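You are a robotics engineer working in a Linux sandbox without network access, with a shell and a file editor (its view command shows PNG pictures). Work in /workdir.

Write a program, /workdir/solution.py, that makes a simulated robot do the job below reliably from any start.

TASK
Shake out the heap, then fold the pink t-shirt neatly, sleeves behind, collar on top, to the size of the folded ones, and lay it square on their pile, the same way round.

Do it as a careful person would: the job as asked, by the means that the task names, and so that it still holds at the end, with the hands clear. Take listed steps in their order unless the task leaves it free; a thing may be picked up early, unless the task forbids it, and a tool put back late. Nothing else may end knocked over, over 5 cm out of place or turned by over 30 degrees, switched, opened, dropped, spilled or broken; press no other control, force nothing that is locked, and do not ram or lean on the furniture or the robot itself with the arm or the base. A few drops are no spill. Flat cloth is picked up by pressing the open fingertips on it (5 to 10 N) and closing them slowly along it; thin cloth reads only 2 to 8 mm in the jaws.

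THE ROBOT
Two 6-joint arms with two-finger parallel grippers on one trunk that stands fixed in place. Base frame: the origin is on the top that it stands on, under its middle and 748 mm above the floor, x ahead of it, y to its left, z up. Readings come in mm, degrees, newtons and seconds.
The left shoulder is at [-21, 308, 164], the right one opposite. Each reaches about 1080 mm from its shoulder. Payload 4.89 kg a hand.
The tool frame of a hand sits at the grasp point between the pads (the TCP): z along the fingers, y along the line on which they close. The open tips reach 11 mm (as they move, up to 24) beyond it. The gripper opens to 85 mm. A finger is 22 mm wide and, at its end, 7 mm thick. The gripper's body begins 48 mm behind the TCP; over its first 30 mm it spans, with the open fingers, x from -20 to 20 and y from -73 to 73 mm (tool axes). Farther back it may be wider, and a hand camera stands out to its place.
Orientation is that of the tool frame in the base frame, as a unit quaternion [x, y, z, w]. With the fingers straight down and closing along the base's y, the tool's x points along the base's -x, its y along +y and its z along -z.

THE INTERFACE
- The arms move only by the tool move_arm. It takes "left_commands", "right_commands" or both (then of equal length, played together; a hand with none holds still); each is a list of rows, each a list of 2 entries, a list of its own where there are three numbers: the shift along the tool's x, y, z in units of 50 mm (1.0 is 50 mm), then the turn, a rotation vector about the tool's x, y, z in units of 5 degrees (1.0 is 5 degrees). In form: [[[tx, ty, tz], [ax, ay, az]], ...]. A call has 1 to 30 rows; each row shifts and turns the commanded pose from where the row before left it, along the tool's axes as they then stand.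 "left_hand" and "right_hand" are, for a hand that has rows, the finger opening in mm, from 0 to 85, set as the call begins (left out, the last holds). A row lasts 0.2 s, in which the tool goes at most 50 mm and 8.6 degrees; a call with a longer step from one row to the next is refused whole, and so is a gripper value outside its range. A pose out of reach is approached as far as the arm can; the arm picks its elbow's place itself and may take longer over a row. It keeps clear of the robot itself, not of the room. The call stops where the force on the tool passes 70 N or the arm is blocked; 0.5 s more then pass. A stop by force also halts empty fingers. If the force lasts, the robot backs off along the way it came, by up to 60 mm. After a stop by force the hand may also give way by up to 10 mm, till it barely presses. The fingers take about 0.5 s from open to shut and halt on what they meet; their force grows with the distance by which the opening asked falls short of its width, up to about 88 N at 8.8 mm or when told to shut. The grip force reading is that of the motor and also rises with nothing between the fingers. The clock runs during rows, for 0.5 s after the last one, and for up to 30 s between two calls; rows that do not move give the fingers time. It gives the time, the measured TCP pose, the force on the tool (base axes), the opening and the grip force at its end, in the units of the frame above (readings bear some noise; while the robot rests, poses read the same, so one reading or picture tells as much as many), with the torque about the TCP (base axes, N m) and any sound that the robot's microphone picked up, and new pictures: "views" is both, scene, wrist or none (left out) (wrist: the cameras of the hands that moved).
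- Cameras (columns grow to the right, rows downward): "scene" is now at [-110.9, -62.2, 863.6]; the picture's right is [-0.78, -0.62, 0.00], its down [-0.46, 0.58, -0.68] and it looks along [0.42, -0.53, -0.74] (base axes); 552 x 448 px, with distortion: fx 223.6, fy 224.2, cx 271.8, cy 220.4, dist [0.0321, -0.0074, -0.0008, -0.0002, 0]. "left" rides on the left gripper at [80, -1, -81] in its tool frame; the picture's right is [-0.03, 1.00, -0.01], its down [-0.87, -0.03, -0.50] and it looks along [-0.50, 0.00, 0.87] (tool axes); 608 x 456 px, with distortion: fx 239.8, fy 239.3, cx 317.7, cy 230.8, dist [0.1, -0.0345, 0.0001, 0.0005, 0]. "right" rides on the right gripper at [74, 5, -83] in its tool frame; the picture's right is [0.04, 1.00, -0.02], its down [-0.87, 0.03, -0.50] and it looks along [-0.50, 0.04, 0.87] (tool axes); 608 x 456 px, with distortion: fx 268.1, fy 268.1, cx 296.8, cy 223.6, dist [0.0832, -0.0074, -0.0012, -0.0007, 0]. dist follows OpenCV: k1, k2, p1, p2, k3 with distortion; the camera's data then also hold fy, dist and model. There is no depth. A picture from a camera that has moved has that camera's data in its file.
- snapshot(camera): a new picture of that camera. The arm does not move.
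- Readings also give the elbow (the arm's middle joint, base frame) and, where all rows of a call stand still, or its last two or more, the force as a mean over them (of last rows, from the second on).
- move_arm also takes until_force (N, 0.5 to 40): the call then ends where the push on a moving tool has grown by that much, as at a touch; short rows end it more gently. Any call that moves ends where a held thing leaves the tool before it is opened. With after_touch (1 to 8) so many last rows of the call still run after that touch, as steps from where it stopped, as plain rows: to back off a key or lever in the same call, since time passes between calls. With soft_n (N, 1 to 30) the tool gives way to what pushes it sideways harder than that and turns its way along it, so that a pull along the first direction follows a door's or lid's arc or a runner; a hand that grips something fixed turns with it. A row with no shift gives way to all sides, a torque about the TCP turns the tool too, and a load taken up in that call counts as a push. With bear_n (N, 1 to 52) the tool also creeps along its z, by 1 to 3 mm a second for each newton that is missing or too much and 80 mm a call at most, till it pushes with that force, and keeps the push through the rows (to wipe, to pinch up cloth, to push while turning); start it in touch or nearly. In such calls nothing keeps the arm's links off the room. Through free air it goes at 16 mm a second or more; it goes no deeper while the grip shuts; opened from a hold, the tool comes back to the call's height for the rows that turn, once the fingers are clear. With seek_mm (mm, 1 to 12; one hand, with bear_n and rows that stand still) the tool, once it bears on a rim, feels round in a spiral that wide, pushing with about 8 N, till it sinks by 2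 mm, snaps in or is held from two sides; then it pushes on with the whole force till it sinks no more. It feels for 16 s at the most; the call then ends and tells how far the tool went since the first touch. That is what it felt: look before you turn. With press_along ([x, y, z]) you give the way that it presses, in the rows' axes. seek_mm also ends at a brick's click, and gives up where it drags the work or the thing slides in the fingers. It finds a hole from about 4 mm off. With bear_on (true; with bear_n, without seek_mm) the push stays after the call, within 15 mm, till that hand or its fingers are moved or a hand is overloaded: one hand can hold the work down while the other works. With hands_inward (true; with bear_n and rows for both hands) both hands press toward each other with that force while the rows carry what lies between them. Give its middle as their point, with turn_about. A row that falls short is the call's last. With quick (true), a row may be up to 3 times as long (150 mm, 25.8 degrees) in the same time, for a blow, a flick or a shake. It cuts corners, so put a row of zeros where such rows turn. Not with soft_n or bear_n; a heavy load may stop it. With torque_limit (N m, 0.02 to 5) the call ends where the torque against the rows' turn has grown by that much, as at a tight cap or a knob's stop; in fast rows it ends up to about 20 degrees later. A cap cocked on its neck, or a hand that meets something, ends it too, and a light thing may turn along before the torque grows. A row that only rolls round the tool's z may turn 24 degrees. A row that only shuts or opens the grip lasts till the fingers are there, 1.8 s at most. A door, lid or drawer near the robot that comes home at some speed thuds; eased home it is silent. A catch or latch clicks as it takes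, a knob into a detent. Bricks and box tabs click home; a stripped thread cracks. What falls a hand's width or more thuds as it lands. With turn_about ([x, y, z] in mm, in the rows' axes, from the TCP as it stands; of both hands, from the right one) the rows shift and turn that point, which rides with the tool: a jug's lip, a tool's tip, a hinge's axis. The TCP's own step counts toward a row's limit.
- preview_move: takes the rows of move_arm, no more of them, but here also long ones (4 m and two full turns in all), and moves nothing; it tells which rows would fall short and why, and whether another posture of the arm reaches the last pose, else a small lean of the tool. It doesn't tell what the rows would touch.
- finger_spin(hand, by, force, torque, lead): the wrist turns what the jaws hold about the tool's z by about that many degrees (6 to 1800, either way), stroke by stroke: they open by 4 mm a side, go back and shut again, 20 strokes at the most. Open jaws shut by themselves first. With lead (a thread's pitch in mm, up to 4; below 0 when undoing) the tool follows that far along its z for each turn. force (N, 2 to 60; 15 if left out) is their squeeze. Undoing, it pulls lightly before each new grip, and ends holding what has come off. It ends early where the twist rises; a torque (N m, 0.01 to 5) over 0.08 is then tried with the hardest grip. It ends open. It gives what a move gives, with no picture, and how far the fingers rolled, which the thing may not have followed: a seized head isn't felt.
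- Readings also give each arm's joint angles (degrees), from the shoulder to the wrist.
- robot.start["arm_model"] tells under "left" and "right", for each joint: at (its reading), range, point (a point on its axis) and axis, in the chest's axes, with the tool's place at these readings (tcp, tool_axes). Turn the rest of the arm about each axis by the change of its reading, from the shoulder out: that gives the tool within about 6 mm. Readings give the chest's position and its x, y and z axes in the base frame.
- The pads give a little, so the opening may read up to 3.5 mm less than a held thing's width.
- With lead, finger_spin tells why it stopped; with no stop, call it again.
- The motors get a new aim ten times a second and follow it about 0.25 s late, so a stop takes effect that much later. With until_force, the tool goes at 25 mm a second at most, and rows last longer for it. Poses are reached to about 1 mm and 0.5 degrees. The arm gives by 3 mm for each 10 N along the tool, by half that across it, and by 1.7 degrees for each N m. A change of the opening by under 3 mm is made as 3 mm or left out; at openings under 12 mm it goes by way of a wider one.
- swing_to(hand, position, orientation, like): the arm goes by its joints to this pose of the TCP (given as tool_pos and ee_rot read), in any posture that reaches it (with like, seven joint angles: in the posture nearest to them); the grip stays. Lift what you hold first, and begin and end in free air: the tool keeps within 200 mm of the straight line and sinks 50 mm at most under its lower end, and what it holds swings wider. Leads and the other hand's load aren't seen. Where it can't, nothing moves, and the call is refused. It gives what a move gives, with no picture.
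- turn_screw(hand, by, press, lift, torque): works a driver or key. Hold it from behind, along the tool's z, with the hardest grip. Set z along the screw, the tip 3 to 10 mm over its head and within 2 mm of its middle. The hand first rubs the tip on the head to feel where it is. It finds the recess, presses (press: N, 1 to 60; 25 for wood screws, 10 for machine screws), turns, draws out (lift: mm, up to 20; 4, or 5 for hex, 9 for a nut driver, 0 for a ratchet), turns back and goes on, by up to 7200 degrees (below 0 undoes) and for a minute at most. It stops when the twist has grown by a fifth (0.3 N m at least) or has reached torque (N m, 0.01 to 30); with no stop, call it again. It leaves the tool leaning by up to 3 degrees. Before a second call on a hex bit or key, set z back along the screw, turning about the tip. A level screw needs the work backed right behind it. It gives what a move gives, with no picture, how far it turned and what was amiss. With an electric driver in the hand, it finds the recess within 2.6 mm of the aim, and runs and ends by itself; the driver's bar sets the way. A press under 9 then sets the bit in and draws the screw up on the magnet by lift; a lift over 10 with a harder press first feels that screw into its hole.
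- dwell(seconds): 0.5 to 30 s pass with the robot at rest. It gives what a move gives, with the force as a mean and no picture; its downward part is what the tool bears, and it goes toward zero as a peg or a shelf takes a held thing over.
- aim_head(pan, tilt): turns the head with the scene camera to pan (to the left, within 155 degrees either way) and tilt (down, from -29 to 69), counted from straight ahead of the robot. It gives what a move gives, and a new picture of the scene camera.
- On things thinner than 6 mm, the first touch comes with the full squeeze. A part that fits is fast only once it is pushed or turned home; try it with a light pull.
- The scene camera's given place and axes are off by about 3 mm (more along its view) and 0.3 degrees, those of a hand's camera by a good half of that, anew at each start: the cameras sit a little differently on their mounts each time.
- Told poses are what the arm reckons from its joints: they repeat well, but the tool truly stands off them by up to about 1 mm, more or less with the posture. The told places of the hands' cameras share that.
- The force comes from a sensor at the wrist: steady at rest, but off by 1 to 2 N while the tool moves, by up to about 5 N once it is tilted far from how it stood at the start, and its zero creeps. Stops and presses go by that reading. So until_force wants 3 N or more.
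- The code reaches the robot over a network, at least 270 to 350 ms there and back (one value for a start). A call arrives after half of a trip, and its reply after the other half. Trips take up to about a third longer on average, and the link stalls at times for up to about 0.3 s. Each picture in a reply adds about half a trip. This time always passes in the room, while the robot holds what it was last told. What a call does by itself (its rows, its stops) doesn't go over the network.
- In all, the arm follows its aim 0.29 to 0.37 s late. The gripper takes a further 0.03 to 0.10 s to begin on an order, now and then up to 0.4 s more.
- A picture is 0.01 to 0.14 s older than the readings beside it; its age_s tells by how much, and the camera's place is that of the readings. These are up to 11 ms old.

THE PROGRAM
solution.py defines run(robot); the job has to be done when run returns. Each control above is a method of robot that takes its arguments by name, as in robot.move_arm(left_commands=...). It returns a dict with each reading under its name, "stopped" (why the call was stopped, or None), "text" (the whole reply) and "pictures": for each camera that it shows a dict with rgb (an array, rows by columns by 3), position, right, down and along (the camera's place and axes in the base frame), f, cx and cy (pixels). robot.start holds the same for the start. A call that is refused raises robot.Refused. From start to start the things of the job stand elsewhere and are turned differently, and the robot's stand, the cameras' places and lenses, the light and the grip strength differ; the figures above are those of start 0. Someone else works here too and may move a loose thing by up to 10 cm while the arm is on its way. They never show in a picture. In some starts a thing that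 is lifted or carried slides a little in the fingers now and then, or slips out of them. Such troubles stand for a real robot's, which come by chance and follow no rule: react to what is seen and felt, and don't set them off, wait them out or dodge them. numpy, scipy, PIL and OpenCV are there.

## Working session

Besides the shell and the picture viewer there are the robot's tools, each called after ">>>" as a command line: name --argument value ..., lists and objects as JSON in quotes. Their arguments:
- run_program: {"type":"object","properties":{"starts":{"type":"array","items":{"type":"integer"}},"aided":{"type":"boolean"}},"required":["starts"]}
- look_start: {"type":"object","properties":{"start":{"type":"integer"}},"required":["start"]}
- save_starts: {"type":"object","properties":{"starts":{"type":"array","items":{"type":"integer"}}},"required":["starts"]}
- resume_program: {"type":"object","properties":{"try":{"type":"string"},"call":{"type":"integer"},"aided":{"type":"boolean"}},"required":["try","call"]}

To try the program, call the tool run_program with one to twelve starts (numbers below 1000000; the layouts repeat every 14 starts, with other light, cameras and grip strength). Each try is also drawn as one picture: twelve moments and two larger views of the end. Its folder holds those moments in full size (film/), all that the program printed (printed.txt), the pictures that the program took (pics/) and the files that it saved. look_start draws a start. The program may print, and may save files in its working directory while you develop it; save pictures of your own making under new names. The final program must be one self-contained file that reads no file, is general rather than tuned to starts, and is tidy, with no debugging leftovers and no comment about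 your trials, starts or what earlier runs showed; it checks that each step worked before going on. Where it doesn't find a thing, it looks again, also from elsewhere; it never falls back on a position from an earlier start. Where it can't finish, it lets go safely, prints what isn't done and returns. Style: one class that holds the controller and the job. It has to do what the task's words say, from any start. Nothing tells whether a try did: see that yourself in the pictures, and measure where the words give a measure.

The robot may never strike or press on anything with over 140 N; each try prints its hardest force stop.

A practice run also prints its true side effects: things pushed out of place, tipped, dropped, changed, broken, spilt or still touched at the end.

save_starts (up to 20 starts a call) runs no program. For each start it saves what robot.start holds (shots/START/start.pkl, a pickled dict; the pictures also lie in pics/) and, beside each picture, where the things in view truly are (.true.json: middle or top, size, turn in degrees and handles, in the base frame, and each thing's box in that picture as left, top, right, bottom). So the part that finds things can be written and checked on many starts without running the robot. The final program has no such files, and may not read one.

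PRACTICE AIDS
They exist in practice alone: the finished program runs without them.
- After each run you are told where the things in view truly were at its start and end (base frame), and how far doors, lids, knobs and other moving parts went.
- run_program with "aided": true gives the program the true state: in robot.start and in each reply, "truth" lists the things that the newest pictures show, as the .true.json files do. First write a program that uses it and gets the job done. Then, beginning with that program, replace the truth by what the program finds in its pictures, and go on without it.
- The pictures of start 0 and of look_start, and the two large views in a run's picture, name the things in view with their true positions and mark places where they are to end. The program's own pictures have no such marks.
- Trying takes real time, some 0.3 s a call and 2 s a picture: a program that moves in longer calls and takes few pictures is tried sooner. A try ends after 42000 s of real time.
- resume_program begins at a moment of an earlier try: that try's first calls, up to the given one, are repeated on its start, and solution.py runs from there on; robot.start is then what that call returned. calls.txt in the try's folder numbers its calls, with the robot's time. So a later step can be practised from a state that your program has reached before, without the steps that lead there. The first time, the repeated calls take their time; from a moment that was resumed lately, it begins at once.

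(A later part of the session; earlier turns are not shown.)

View /workdir/tmp/a.png

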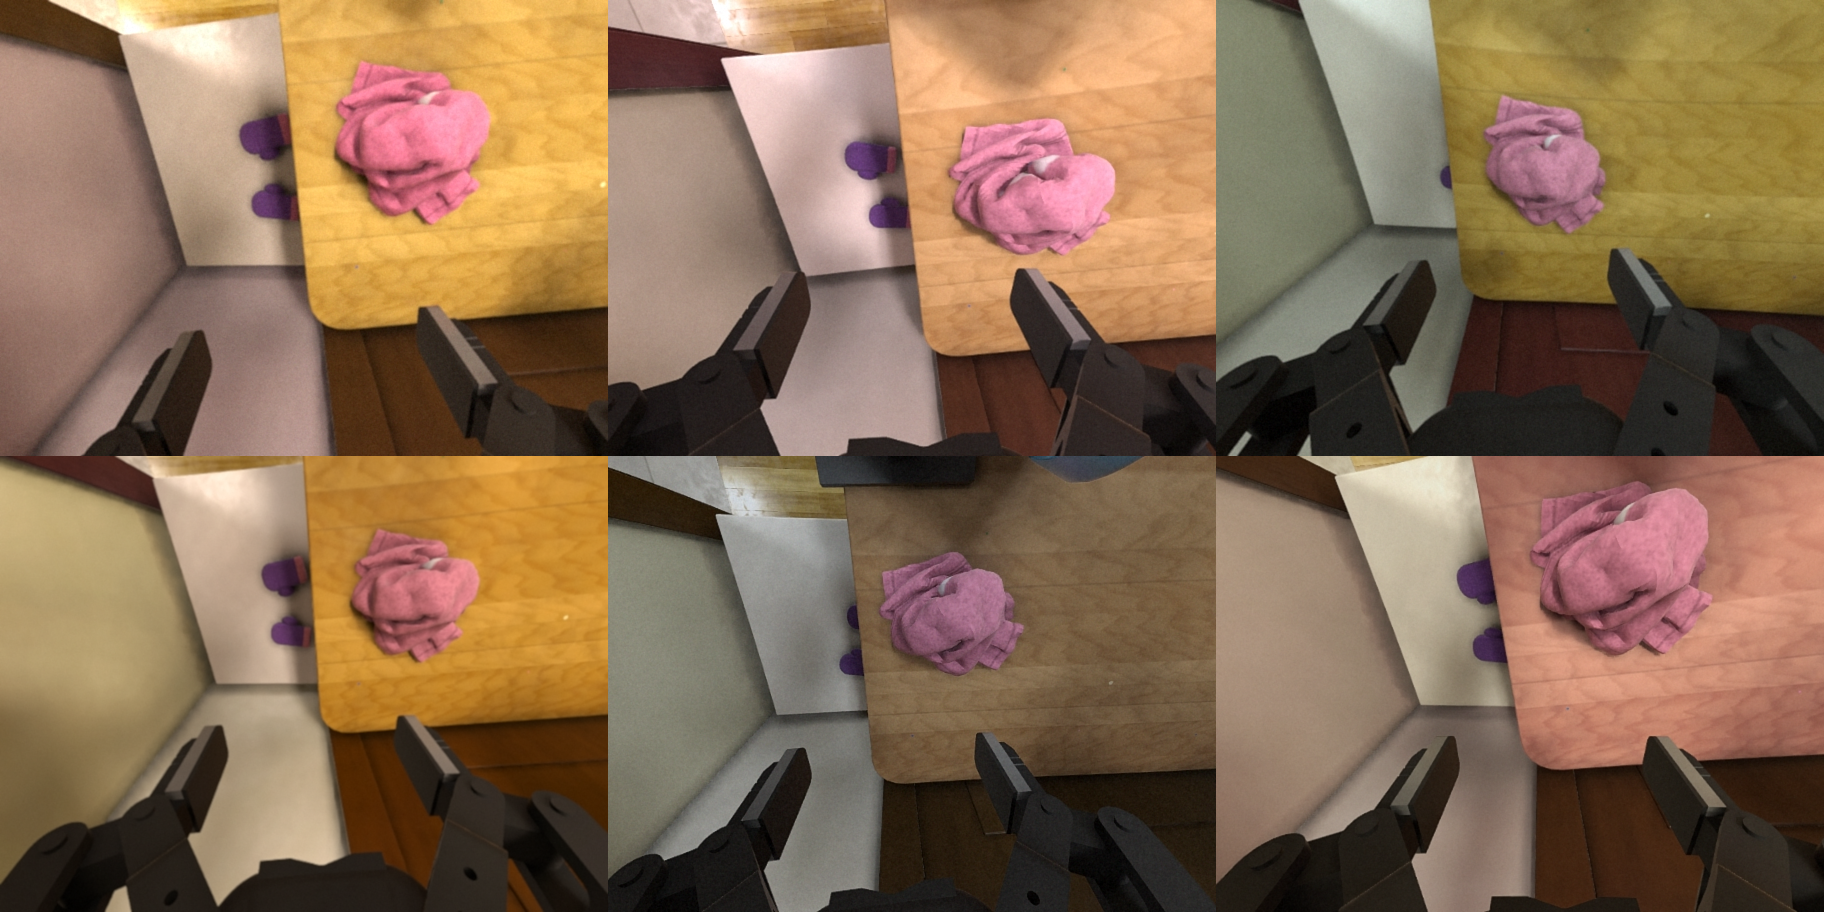

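```bash
mkdir -p /workdir/dev; cd /workdir/dev; cat > lib.py <<'EOF'
import time, pickle, json
import numpy as np
import cv2
from scipy.spatial.transform import Rotation as Rot, Slerp
np.set_printoptions(precision=1, suppress=True, linewidth=160)
HANDS = ("left", "right")
DOWN = np.diag([-1.0, 1.0, -1.0])

def rot(axis, deg):
    return Rot.from_euler(axis, deg, degrees=True).as_matrix()

def down(yaw=0.0, pitch=0.0, roll=0.0):
    """pitch > 0 swings the fingertips toward the camera's side."""
    return rot("z", yaw) @ rot("y", pitch) @ rot("x", roll) @ DOWN

def V(*a):
    return np.array(a, float)

class Cam:
    def __init__(s, pic):
        s.rgb = np.asarray(pic["rgb"])
        s.p = np.array(pic["position"], float)
        s.R = np.array([pic["right"], pic["down"], pic["along"]], float)
        s.K = np.array([[pic["f"], 0, pic["cx"]], [0, pic.get("fy", pic["f"]), pic["cy"]], [0, 0, 1.0]])
        s.dist = np.array(pic.get("dist", np.zeros(5)), float)
    def project(s, P):
        q = (np.asarray(P, float) - s.p) @ s.R.T
        z = np.maximum(q[..., 2], 1e-6)
        x, y = q[..., 0] / z, q[..., 1] / z
        r2 = x * x + y * y
        bad = r2 > 3.2
        k1, k2, p1, p2, k3 = s.dist
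        g = 1 + r2 * (k1 + r2 * (k2 + r2 * k3))
        u = s.K[0, 0] * (x * g + 2 * p1 * x * y + p2 * (r2 + 2 * x * x)) + s.K[0, 2]
        v = s.K[1, 1] * (y * g + p1 * (r2 + 2 * y * y) + 2 * p2 * x * y) + s.K[1, 2]
        return np.stack([np.where(bad, -1e4, u), np.where(bad, -1e4, v)], -1)
    def rays(s, uv):
        uv = np.asarray(uv, float)
        n = cv2.undistortPointsIter(uv.reshape(-1, 1, 2), s.K, s.dist, None, None, (3, 30, 1e-6)).reshape(-1, 2)
        d = np.c_[n, np.ones(len(n))] @ s.R
        return (d / np.linalg.norm(d, axis=1)[:, None]).reshape(uv.shape[:-1] + (3,))
    def on_plane(s, uv, z):
        d = s.rays(uv)
        return s.p + d * ((z - s.p[2]) / d[..., 2:3])

class Base:
    def __init__(s, robot):
        s.robot = robot
        s.last = robot.start
        s.t0 = time.time()
        s.n = 0
    def pose(s, h):
        return np.array(s.last[h + "_tool_pos"], float), Rot.from_quat(s.last[h + "_ee_rot"]).as_matrix()
    def log(s, tag=""):
        r = s.last
        print(f"[{s.n} t={r['time_s']:.1f} real={time.time()-s.t0:.0f}] {tag} stop={r.get('stopped')}")
        for h in HANDS:
            print("    ", h, r[h + "_tool_pos"], "F", r[h + "_contact_force"], "gap", r[h + "_finger_gap"], r[h + "_finger_force"], "j", r[h + "_joint angles"])
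        for t in r.get("truth", []) or []:
            if isinstance(t, dict):
                print("      T", {k: v for k, v in t.items() if k != "box"})
    def call(s, name, tag="", **kw):
        s.last = getattr(s.robot, name)(**kw)
        s.n += 1
        s.log(name + " " + tag)
        return s.last
    def snap(s, cam, tag=""):
        r = s.robot.snapshot(camera=cam)
        s.n += 1
        print(f"[{s.n}] snap {cam} {tag}")
        for t in r.get("truth", []) or []:
            if isinstance(t, dict):
                print("      T", {k: v for k, v in t.items() if k != "box"})
        return Cam(r["pictures"][cam])
    def play(s, tracks, grip=None, tag="", **kw):
        """tracks: hand -> list of (p, R), one a row."""
        n = len(next(iter(tracks.values())))
        at = {h: s.pose(h) for h in tracks}
        views = kw.pop("views", None)
        for i in range(0, n, 30):
            args = dict(kw)
            for h, tr in tracks.items():
                rows = []
                for p, R in tr[i:i + 30]:
                    p0, R0 = at[h]
                    rows.append([(R0.T @ (p - p0) / 50).tolist(), (Rot.from_matrix(R0.T @ R).as_rotvec(degrees=True) / 5).tolist()])
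                    at[h] = (p, R)
                args[h + "_commands"] = rows
                if grip and h in grip:
                    args[h + "_hand"] = grip[h]
            if views and i + 30 >= n:
                args["views"] = views
            r = s.call("move_arm", tag, **args)
            if r["stopped"]:
                break
        return s.last
    def go(s, *legs, step=45.0, turn=8.0, hold=0, **kw):
        """legs: dicts hand -> (p, R) (either may be None), optionally 'step'."""
        hands = [h for h in HANDS if any(h in l for l in legs)]
        at = {h: s.pose(h) for h in hands}
        tracks = {h: [] for h in hands}
        for leg in legs:
            to = {}
            n = leg.get("rows", 1)
            for h in hands:
                p, R = leg.get(h, (None, None))
                to[h] = (at[h][0] if p is None else np.asarray(p, float), at[h][1] if R is None else R)
                ang = np.degrees(Rot.from_matrix(at[h][1].T @ to[h][1]).magnitude())
                n = max(n, int(np.ceil(max(np.linalg.norm(to[h][0] - at[h][0]) / leg.get("step", step), ang / turn))))
            for h in hands:
                rv = Rot.from_matrix(at[h][1].T @ to[h][1]).as_rotvec()
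                for k in range(1, n + 1):
                    tracks[h].append((at[h][0] + (to[h][0] - at[h][0]) * k / n, at[h][1] @ Rot.from_rotvec(rv * k / n).as_matrix()))
            at = to
        for h in hands:
            tracks[h] += [at[h]] * hold
        return s.play(tracks, **kw)
    def grip(s, rows=1, **g):
        kw = {k: g.pop(k) for k in list(g) if k not in HANDS}
        return s.play({h: [s.pose(h)] * rows for h in g}, grip=g, tag="grip", **kw)
EOF
cat > e1.py <<'EOF'
def run(robot):
    b = Base(robot)
    b.log()
    b.go({"left": (V(330, 200, 450), down(0, 20)), "right": (V(400, -330, 450), down(0, 20))}, views="wrist")
    print(b.last["text"])
    try:
        b.call("aim_head", pan=0, tilt=55)
        b.call("aim_head", pan=50, tilt=30)
        b.call("aim_head", pan=0, tilt=45)
    except robot.Refused as e:
        print("refused", e)
    b.go({"left": (V(230, 150, 200), down(0, 20)), "right": (V(330, -429, 200), down(0, 10))}, views="wrist")
    b.go({"left": (V(330, 250, 400), down(0, 0)), "right": (V(313, -429, 150), down(0, 0))})
    b.go({"right": (V(313, -429, 50), None)}, step=20, views="wrist")
    b.grip(right=0, rows=4)
    b.go({"right": (V(330, -400, 400), None)}, {"right": (V(380, -200, 600), None)}, views="both")
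    b.go({"left": (V(380, 250, 300), down(-90, -70))}, views="both")
EOF
cat > mk.sh <<'EOF'
#!/bin/bash
cd /workdir/dev; cat lib.py "$@" > ../solution.py; python3 -m py_compile ../solution.py && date
EOF
chmod +x mk.sh; ./mk.sh e1.py
```

```text
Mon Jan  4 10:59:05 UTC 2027
```

>>> run_program --starts '[0]' --aided true

```text
start 0: the program ran to its end; ended at 30 s after 10 calls; force stops 0; side effects: rainbow tee is still touched; picture: runs/003_start0/film.png
truly, at the start (base frame, mm): pink t-shirt middle [313.0, -429.0, 23.0], its own corners (two of the hem, then the upper outer ends) [[319.0, -508.0, -7.0], [309.0, -435.0, -7.0], [410.0, -377.0, -7.0], [237.0, -485.0, -7.0]], the middle of its top edge [334.0, -344.0, -3.0], 20% lying open
truly, at the end (base frame, mm): pink t-shirt middle [384.0, -204.0, 519.0], its own corners (two of the hem, then the upper outer ends) [[390.0, -230.0, 448.0], [379.0, -211.0, 506.0], [451.0, -171.0, 451.0], [345.0, -245.0, 360.0]], the middle of its top edge [386.0, -186.0, 434.0], 11% lying open; folded yellow t-shirt middle [102.0, 186.0, 21.0]; folded purple t-shirt middle [107.0, 179.0, 1.0]
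 gap 85.2 0.1 j [7.1, -26.4, 0.0, 102.1, 75.4, 89.8, 7.3]
     right [312.1, -428.9, 50.2] F [0.0, -0.2, 0.7] gap 9.2 87.7 j [-34.3, -25.9, 0.0, 156.3, 130.6, 89.9, -34.0]
      T {'name': 'pink t-shirt', 'centre': [313.0, -430.0, 14.0], 'corners': [[354.0, -329.0, -7.0], [215.0, -502.0, -6.0], [265.0, -530.0, -5.0], [427.0, -377.0, -1.0]], 'top_z': 70.0, 'own_corners': [[319.0, -508.0, -7.0], [321.0, -441.0, -7.0], [408.0, -377.0, -7.0], [237.0, -485.0, -7.0]], 'lies_open': 0.2, 'neck': [334.0, -344.0, -3.0]}
      T {'name': 'folded yellow t-shirt', 'centre': [102.0, 186.0, 21.0], 'corners': [[3.0, 274.0, 22.0], [-23.0, 137.0, 22.0], [172.0, 78.0, 28.0], [207.0, 260.0, 29.0]], 'top_z': 32.0}
[9 t=25.3 real=135] move_arm  stop=None
     left [330.4, 250.3, 399.3] F [-0.8, -0.7, -0.3] gap 85.2 0.1 j [7.2, -26.4, 0.0, 102.1, 75.4, 89.9, 7.3]
     right [378.9, -199.2, 598.1] F [0.1, -0.4, -1.2] gap 9.2 87.9 j [14.5, -5.0, 0.0, 54.9, 50.1, 90.1, 14.8]
      T {'name': 'pink t-shirt', 'centre': [384.0, -204.0, 519.0], 'corners': [[449.0, -141.0, 491.0], [315.0, -186.0, 585.0], [355.0, -253.0, 361.0], [466.0, -233.0, 503.0]], 'top_z': 618.0, 'own_corners': [[391.0, -230.0, 448.0], [379.0, -211.0, 506.0], [451.0, -172.0, 451.0], [348.0, -240.0, 360.0]], 'lies_open': 0.11, 'neck': [388.0, -189.0, 434.0]}
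      T {'name': 'folded yellow t-shirt', 'centre': [102.0, 186.0, 21.0], 'corners': [[3.0, 274.0, 22.0], [-23.0, 137.0, 22.0], [172.0, 78.0, 28.0], [207.0, 260.0, 29.0]], 'top_z': 32.0}
[10 t=29.5 real=191] move_arm  stop=None
     left [380.3, 249.4, 300.3] F [0.1, -0.7, -0.8] gap 85.2 0.2 j [-34.4, -18.6, 0.0, 123.4, 47.2, 39.1, -153.9]
     right [379.3, -199.1, 598.2] F [-0.2, -0.8, -1.2] gap 9.2 87.6 j [14.5, -4.9, 0.0, 54.9, 50.1, 90.1, 14.8]
      T {'name': 'pink t-shirt', 'centre': [384.0, -204.0, 519.0], 'corners': [[449.0, -141.0, 491.0], [315.0, -186.0, 585.0], [351.0, -259.0, 362.0], [466.0, -232.0, 503.0]], 'top_z': 618.0, 'own_corners': [[390.0, -230.0, 448.0], [379.0, -211.0, 506.0], [451.0, -171.0, 451.0], [344.0, -245.0, 360.0]], 'lies_open': 0.11, 'neck': [386.0, -186.0, 434.0]}
      T {'name': 'folded yellow t-shirt', 'centre': [102.0, 186.0, 21.0], 'corners': [[3.0, 274.0, 22.0], [-23.0, 137.0, 22.0], [172.0, 78.0, 28.0], [207.0, 260.0, 29.0]], 'top_z': 32.0}
      T {'name': 'folded purple t-shirt', 'centre': [107.0, 179.0, 1.0], 'corners': [[13.0, 272.0, 5.0], [-20.0, 136.0, 4.0], [172.0, 68.0, 8.0], [215.0, 249.0, 9.0]], 'top_z': 11.0}
```

```bash
cd /workdir/runs/003_start0; ls . pics film; grep -v "  T {" printed.txt; cat calls.txt
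```

```text
.:
calls.txt
film
film.png
pics
printed.txt
solution.py

film:
00_0s.png
01_5s.png
02_5s.png
03_7s.png
04_10s.png
05_15s.png
06_15s.png
07_21s.png
08_25s.png
09_30s.png
10_30s.png
11_30s.png

pics:
000_left.json
000_left.png
000_right.json
000_right.png
000_scene.json
000_scene.png
001_left.json
001_left.png
001_right.json
001_right.png
002_scene.json
002_scene.png
003_scene.json
003_scene.png
004_scene.json
004_scene.png
005_left.json
005_left.png
005_right.json
005_right.png
008_right.json
008_right.png
011_right.json
011_right.png
011_scene.json
011_scene.png
012_left.json
012_left.png
012_scene.json
012_scene.png
[0 t=0.0 real=0]  stop=None
     left [551.7, -101.5, 254.7] F [0.0, 0.0, 0.0] gap 85.2 0.0 j [35.9, 30.2, 0.0, 64.8, 95.0, 90.0, 36.0]
     right [492.9, -629.1, 329.9] F [0.0, 0.0, 0.0] gap 85.2 0.1 j [-42.0, -4.0, 0.0, 96.4, 92.3, 90.0, -42.0]
[1 t=2.9 real=3] move_arm  stop=None
     left [330.0, 199.7, 449.6] F [-0.9, -1.1, -1.4] gap 85.2 0.0 j [13.2, -9.9, 0.0, 80.9, 51.8, 85.5, 12.4]
     right [399.6, -330.3, 449.7] F [-0.1, -0.6, 0.6] gap 85.2 0.1 j [-6.0, -7.5, 0.0, 78.8, 51.5, 92.2, -5.9]
time_s: 2.9
left_tool_pos: [330.0, 199.7, 449.6]
left_ee_rot: [0.0, 0.985, -0.002, -0.171]
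left_contact_force: [-0.9, -1.1, -1.4]
left_moment: [0.16, -0.03, -0.03]
left_finger_gap: 85.2
left_finger_force: 0.0
left_joint angles: [13.2, -9.9, 0.0, 80.9, 51.8, 85.5, 12.4]
left_elbow: [-13.1, 430.1, 583.1]
right_tool_pos: [399.6, -330.3, 449.7]
right_ee_rot: [-0.002, 0.985, -0.001, -0.173]
right_contact_force: [-0.1, -0.6, 0.6]
right_moment: [0.1, -0.05, -0.05]
right_finger_gap: 85.2
right_finger_force: 0.1
right_joint angles: [-6.0, -7.5, 0.0, 78.8, 51.5, 92.2, -5.9]
right_elbow: [5.9, -406.9, 584.9]
left joints allow a turn about the tool's z of: [180.0, -160.0]
right joints allow a turn about the tool's z of: [180.0, -170.0]
chest position: [0.1, -0.0, 164.0]
chest axes: [[1.0, 0.0001, 0.0], [-0.0001, 1.0, 0.0], [0.0, 0.0, 1.0]]
head pan, tilt: [-51.7, 47.5]
[2 t=5.4 real=5] aim_head  stop=None
     left [330.1, 199.6, 449.6] F [-0.6, -1.0, -1.8] gap 85.2 0.1 j [13.2, -9.7, 0.0, 80.7, 51.7, 85.5, 12.5]
     right [399.4, -330.7, 450.2] F [0.2, -1.0, 0.9] gap 85.2 0.0 j [-6.2, -7.5, 0.0, 78.7, 51.3, 92.1, -6.0]
[3 t=7.5 real=7] aim_head  stop=None
     left [330.1, 199.6, 449.6] F [-0.6, -1.2, -1.5] gap 85.2 0.0 j [13.2, -9.7, 0.0, 80.7, 51.7, 85.5, 12.5]
     right [399.4, -330.7, 450.2] F [0.1, -0.6, 0.6] gap 85.2 0.0 j [-6.2, -7.5, 0.0, 78.7, 51.3, 92.1, -6.0]
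[4 t=9.7 real=9] aim_head  stop=None
     left [330.1, 199.6, 449.6] F [-0.6, -0.9, -1.3] gap 85.2 0.0 j [13.2, -9.7, 0.0, 80.7, 51.7, 85.5, 12.5]
     right [399.4, -330.7, 450.2] F [0.5, -1.2, 0.9] gap 85.2 0.0 j [-6.2, -7.5, 0.0, 78.7, 51.3, 92.1, -6.0]
[5 t=12.4 real=12] move_arm  stop=None
     left [229.8, 150.5, 200.4] F [-0.7, -0.8, -0.8] gap 85.2 0.1 j [25.7, -17.3, 0.0, 123.7, 88.2, 81.6, 24.4]
     right [330.4, -428.5, 199.8] F [0.7, -1.0, 0.7] gap 85.2 0.1 j [-27.0, -27.8, 0.0, 130.4, 93.5, 94.5, -26.5]
[6 t=15.2 real=14] move_arm  stop=None
     left [330.2, 250.1, 399.7] F [-0.9, -0.6, -0.4] gap 85.2 0.0 j [7.3, -26.5, 0.0, 102.1, 75.4, 89.9, 7.4]
     right [313.7, -429.3, 150.2] F [0.5, 0.0, 0.2] gap 85.2 0.0 j [-34.1, -38.2, 0.0, 143.9, 105.9, 89.9, -34.0]
[7 t=17.5 real=24] move_arm  stop=None
     left [330.4, 250.3, 399.3] F [-0.8, -0.7, -0.3] gap 85.2 0.2 j [7.1, -26.4, 0.0, 102.1, 75.4, 89.8, 7.3]
     right [312.3, -429.0, 49.8] F [-0.4, -0.7, 0.6] gap 85.2 0.2 j [-34.2, -25.7, 0.0, 156.3, 130.7, 89.9, -34.1]
[8 t=21.2 real=70] move_arm grip stop=None
     left [330.4, 250.3, 399.3] F [-0.6, -0.7, -0.1] gap 85.2 0.1 j [7.1, -26.4, 0.0, 102.1, 75.4, 89.8, 7.3]
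     right [312.1, -428.9, 50.2] F [0.0, -0.2, 0.7] gap 9.2 87.7 j [-34.3, -25.9, 0.0, 156.3, 130.6, 89.9, -34.0]
[9 t=25.3 real=135] move_arm  stop=None
     left [330.4, 250.3, 399.3] F [-0.8, -0.7, -0.3] gap 85.2 0.1 j [7.2, -26.4, 0.0, 102.1, 75.4, 89.9, 7.3]
     right [378.9, -199.2, 598.1] F [0.1, -0.4, -1.2] gap 9.2 87.9 j [14.5, -5.0, 0.0, 54.9, 50.1, 90.1, 14.8]
[10 t=29.5 real=191] move_arm  stop=None
     left [380.3, 249.4, 300.3] F [0.1, -0.7, -0.8] gap 85.2 0.2 j [-34.4, -18.6, 0.0, 123.4, 47.2, 39.1, -153.9]
     right [379.3, -199.1, 598.2] F [-0.2, -0.8, -1.2] gap 9.2 87.6 j [14.5, -4.9, 0.0, 54.9, 50.1, 90.1, 14.8]
1 2.9 s move_arm
2 5.4 s aim_head
3 7.5 s aim_head
4 9.7 s aim_head
5 12.4 s move_arm
6 15.2 s move_arm
7 17.5 s move_arm
8 21.2 s move_arm
9 25.3 s move_arm
10 29.5 s move_arm
```

View /workdir/runs/003_start0/film.png

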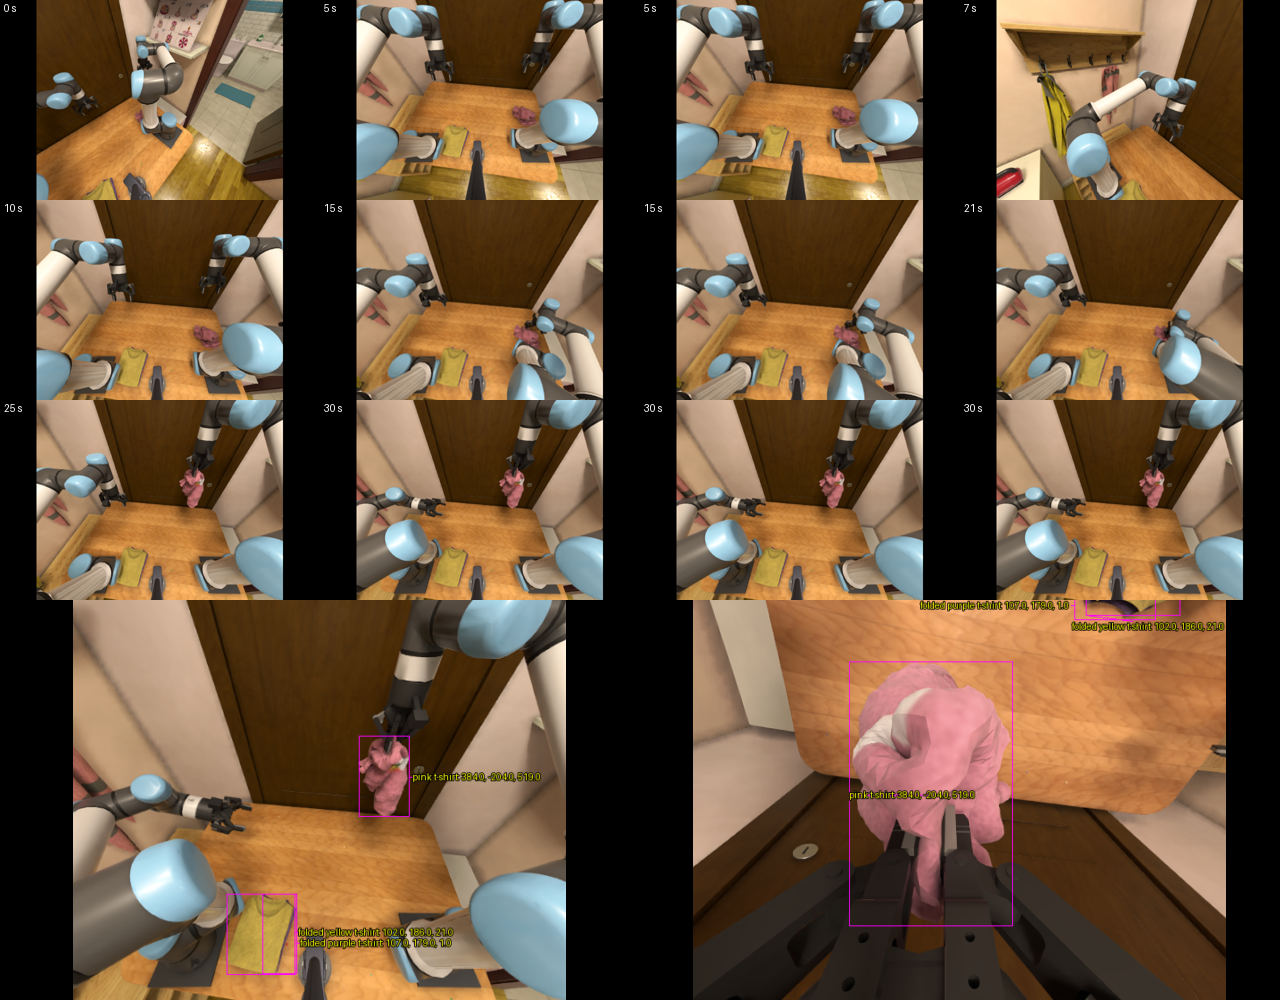

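```bash
cd /workdir; cat > dev/mont.py <<'EOF'
#!/usr/bin/env python3
import sys
from PIL import Image, ImageDraw
args=sys.argv[1:]
cols=3; sc=1.0; out='/workdir/tmp/a.png'
while args[0].startswith('-'):
    k=args.pop(0); v=args.pop(0)
    if k=='-c': cols=int(v)
    if k=='-s': sc=float(v)
    if k=='-o': out=v
ims=[Image.open(a).convert('RGB') for a in args]
ims=[i.resize((int(i.width*sc),int(i.height*sc)),Image.LANCZOS) for i in ims]
w=max(i.width for i in ims); h=max(i.height for i in ims)
cols=min(cols,len(ims))
W=Image.new('RGB',(w*cols,h*((len(ims)+cols-1)//cols)))
d=ImageDraw.Draw(W)
for k,i in enumerate(ims):
    W.paste(i,(k%cols*w,k//cols*h)); d.text((k%cols*w+3,k//cols*h+3),args[k].replace('/workdir/','').replace('runs/','').replace('pics/','')[-40:],fill=(0,255,0))
W.save(out)
EOF
chmod +x dev/mont.py; cd runs/003_start0/pics; /workdir/dev/mont.py 001_left.png 001_right.png 002_scene.png 005_left.png 005_right.png 012_left.png
```

```text
(no output)
```

View /workdir/tmp/a.png

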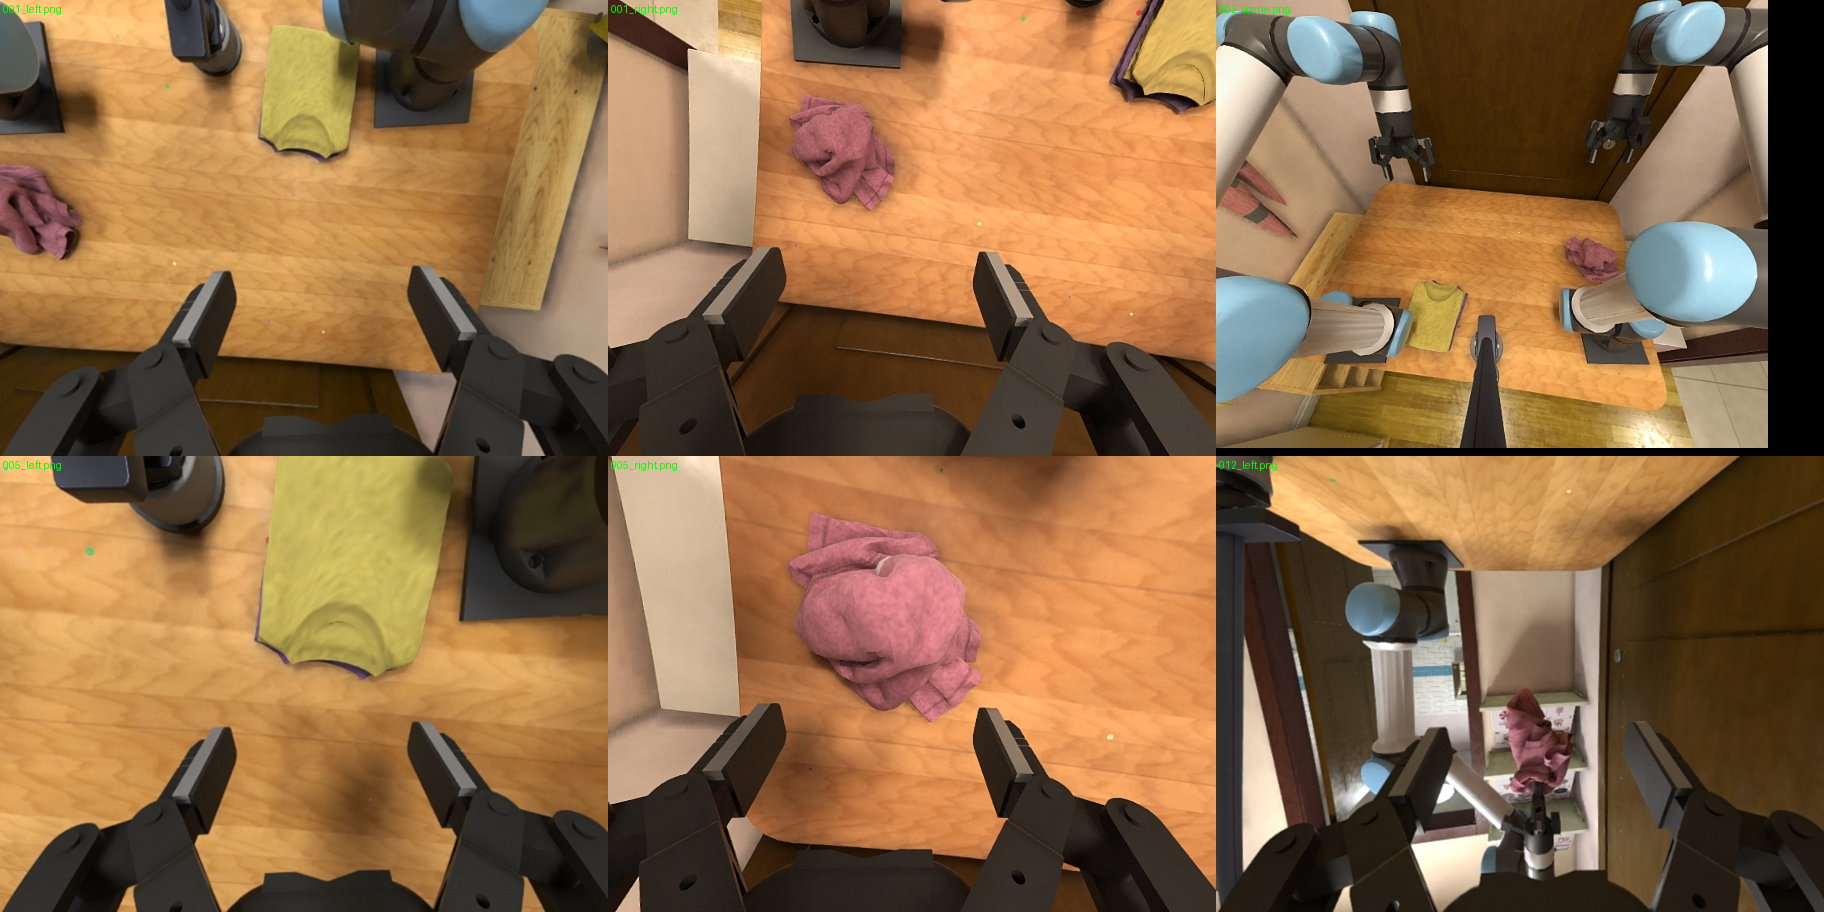

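```bash
cd /workdir/dev; cat > e2.py <<'EOF'
def truth(b, name):
    for t in b.last["truth"]:
        if name in t["name"]:
            return t
def run(robot):
    b = Base(robot)
    print("wall", time.time())
    b.go({"left": (V(380, 120, 520), down(0, 20)), "right": (V(400, -330, 520), down(0, 20))}, views="wrist")
    T = list(b.last["truth"])
    pile = V(*truth(b, "yellow")["centre"]); heap = V(*truth(b, "pink")["centre"])
    b.go({"left": (V(450, 350, 300), down(0, 0)), "right": (V(heap[0] + 50, heap[1], 200), down(0, 20))}, views="wrist")
    b.go({"right": (V(350, -100, 280), down(30, 20))}, {"right": (V(pile[0] + 40, pile[1] + 25, 230), down(30, 20))}, views="wrist")
    b.go({"right": (V(400, -100, 280), down(0, 0)), "left": (V(450, 250, 45), down(0, 0))})
    b.go({"left": (V(450, 250, -15), None)}, step=5, until_force=4)
    json.dump({"truth": T, "touch": b.last["left_tool_pos"]}, open("info.json", "w"))
    print("wall", time.time())
    print("\n" * 3 + " " * 3000)
EOF
./mk.sh e2.py
```

```text
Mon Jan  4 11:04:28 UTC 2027
```

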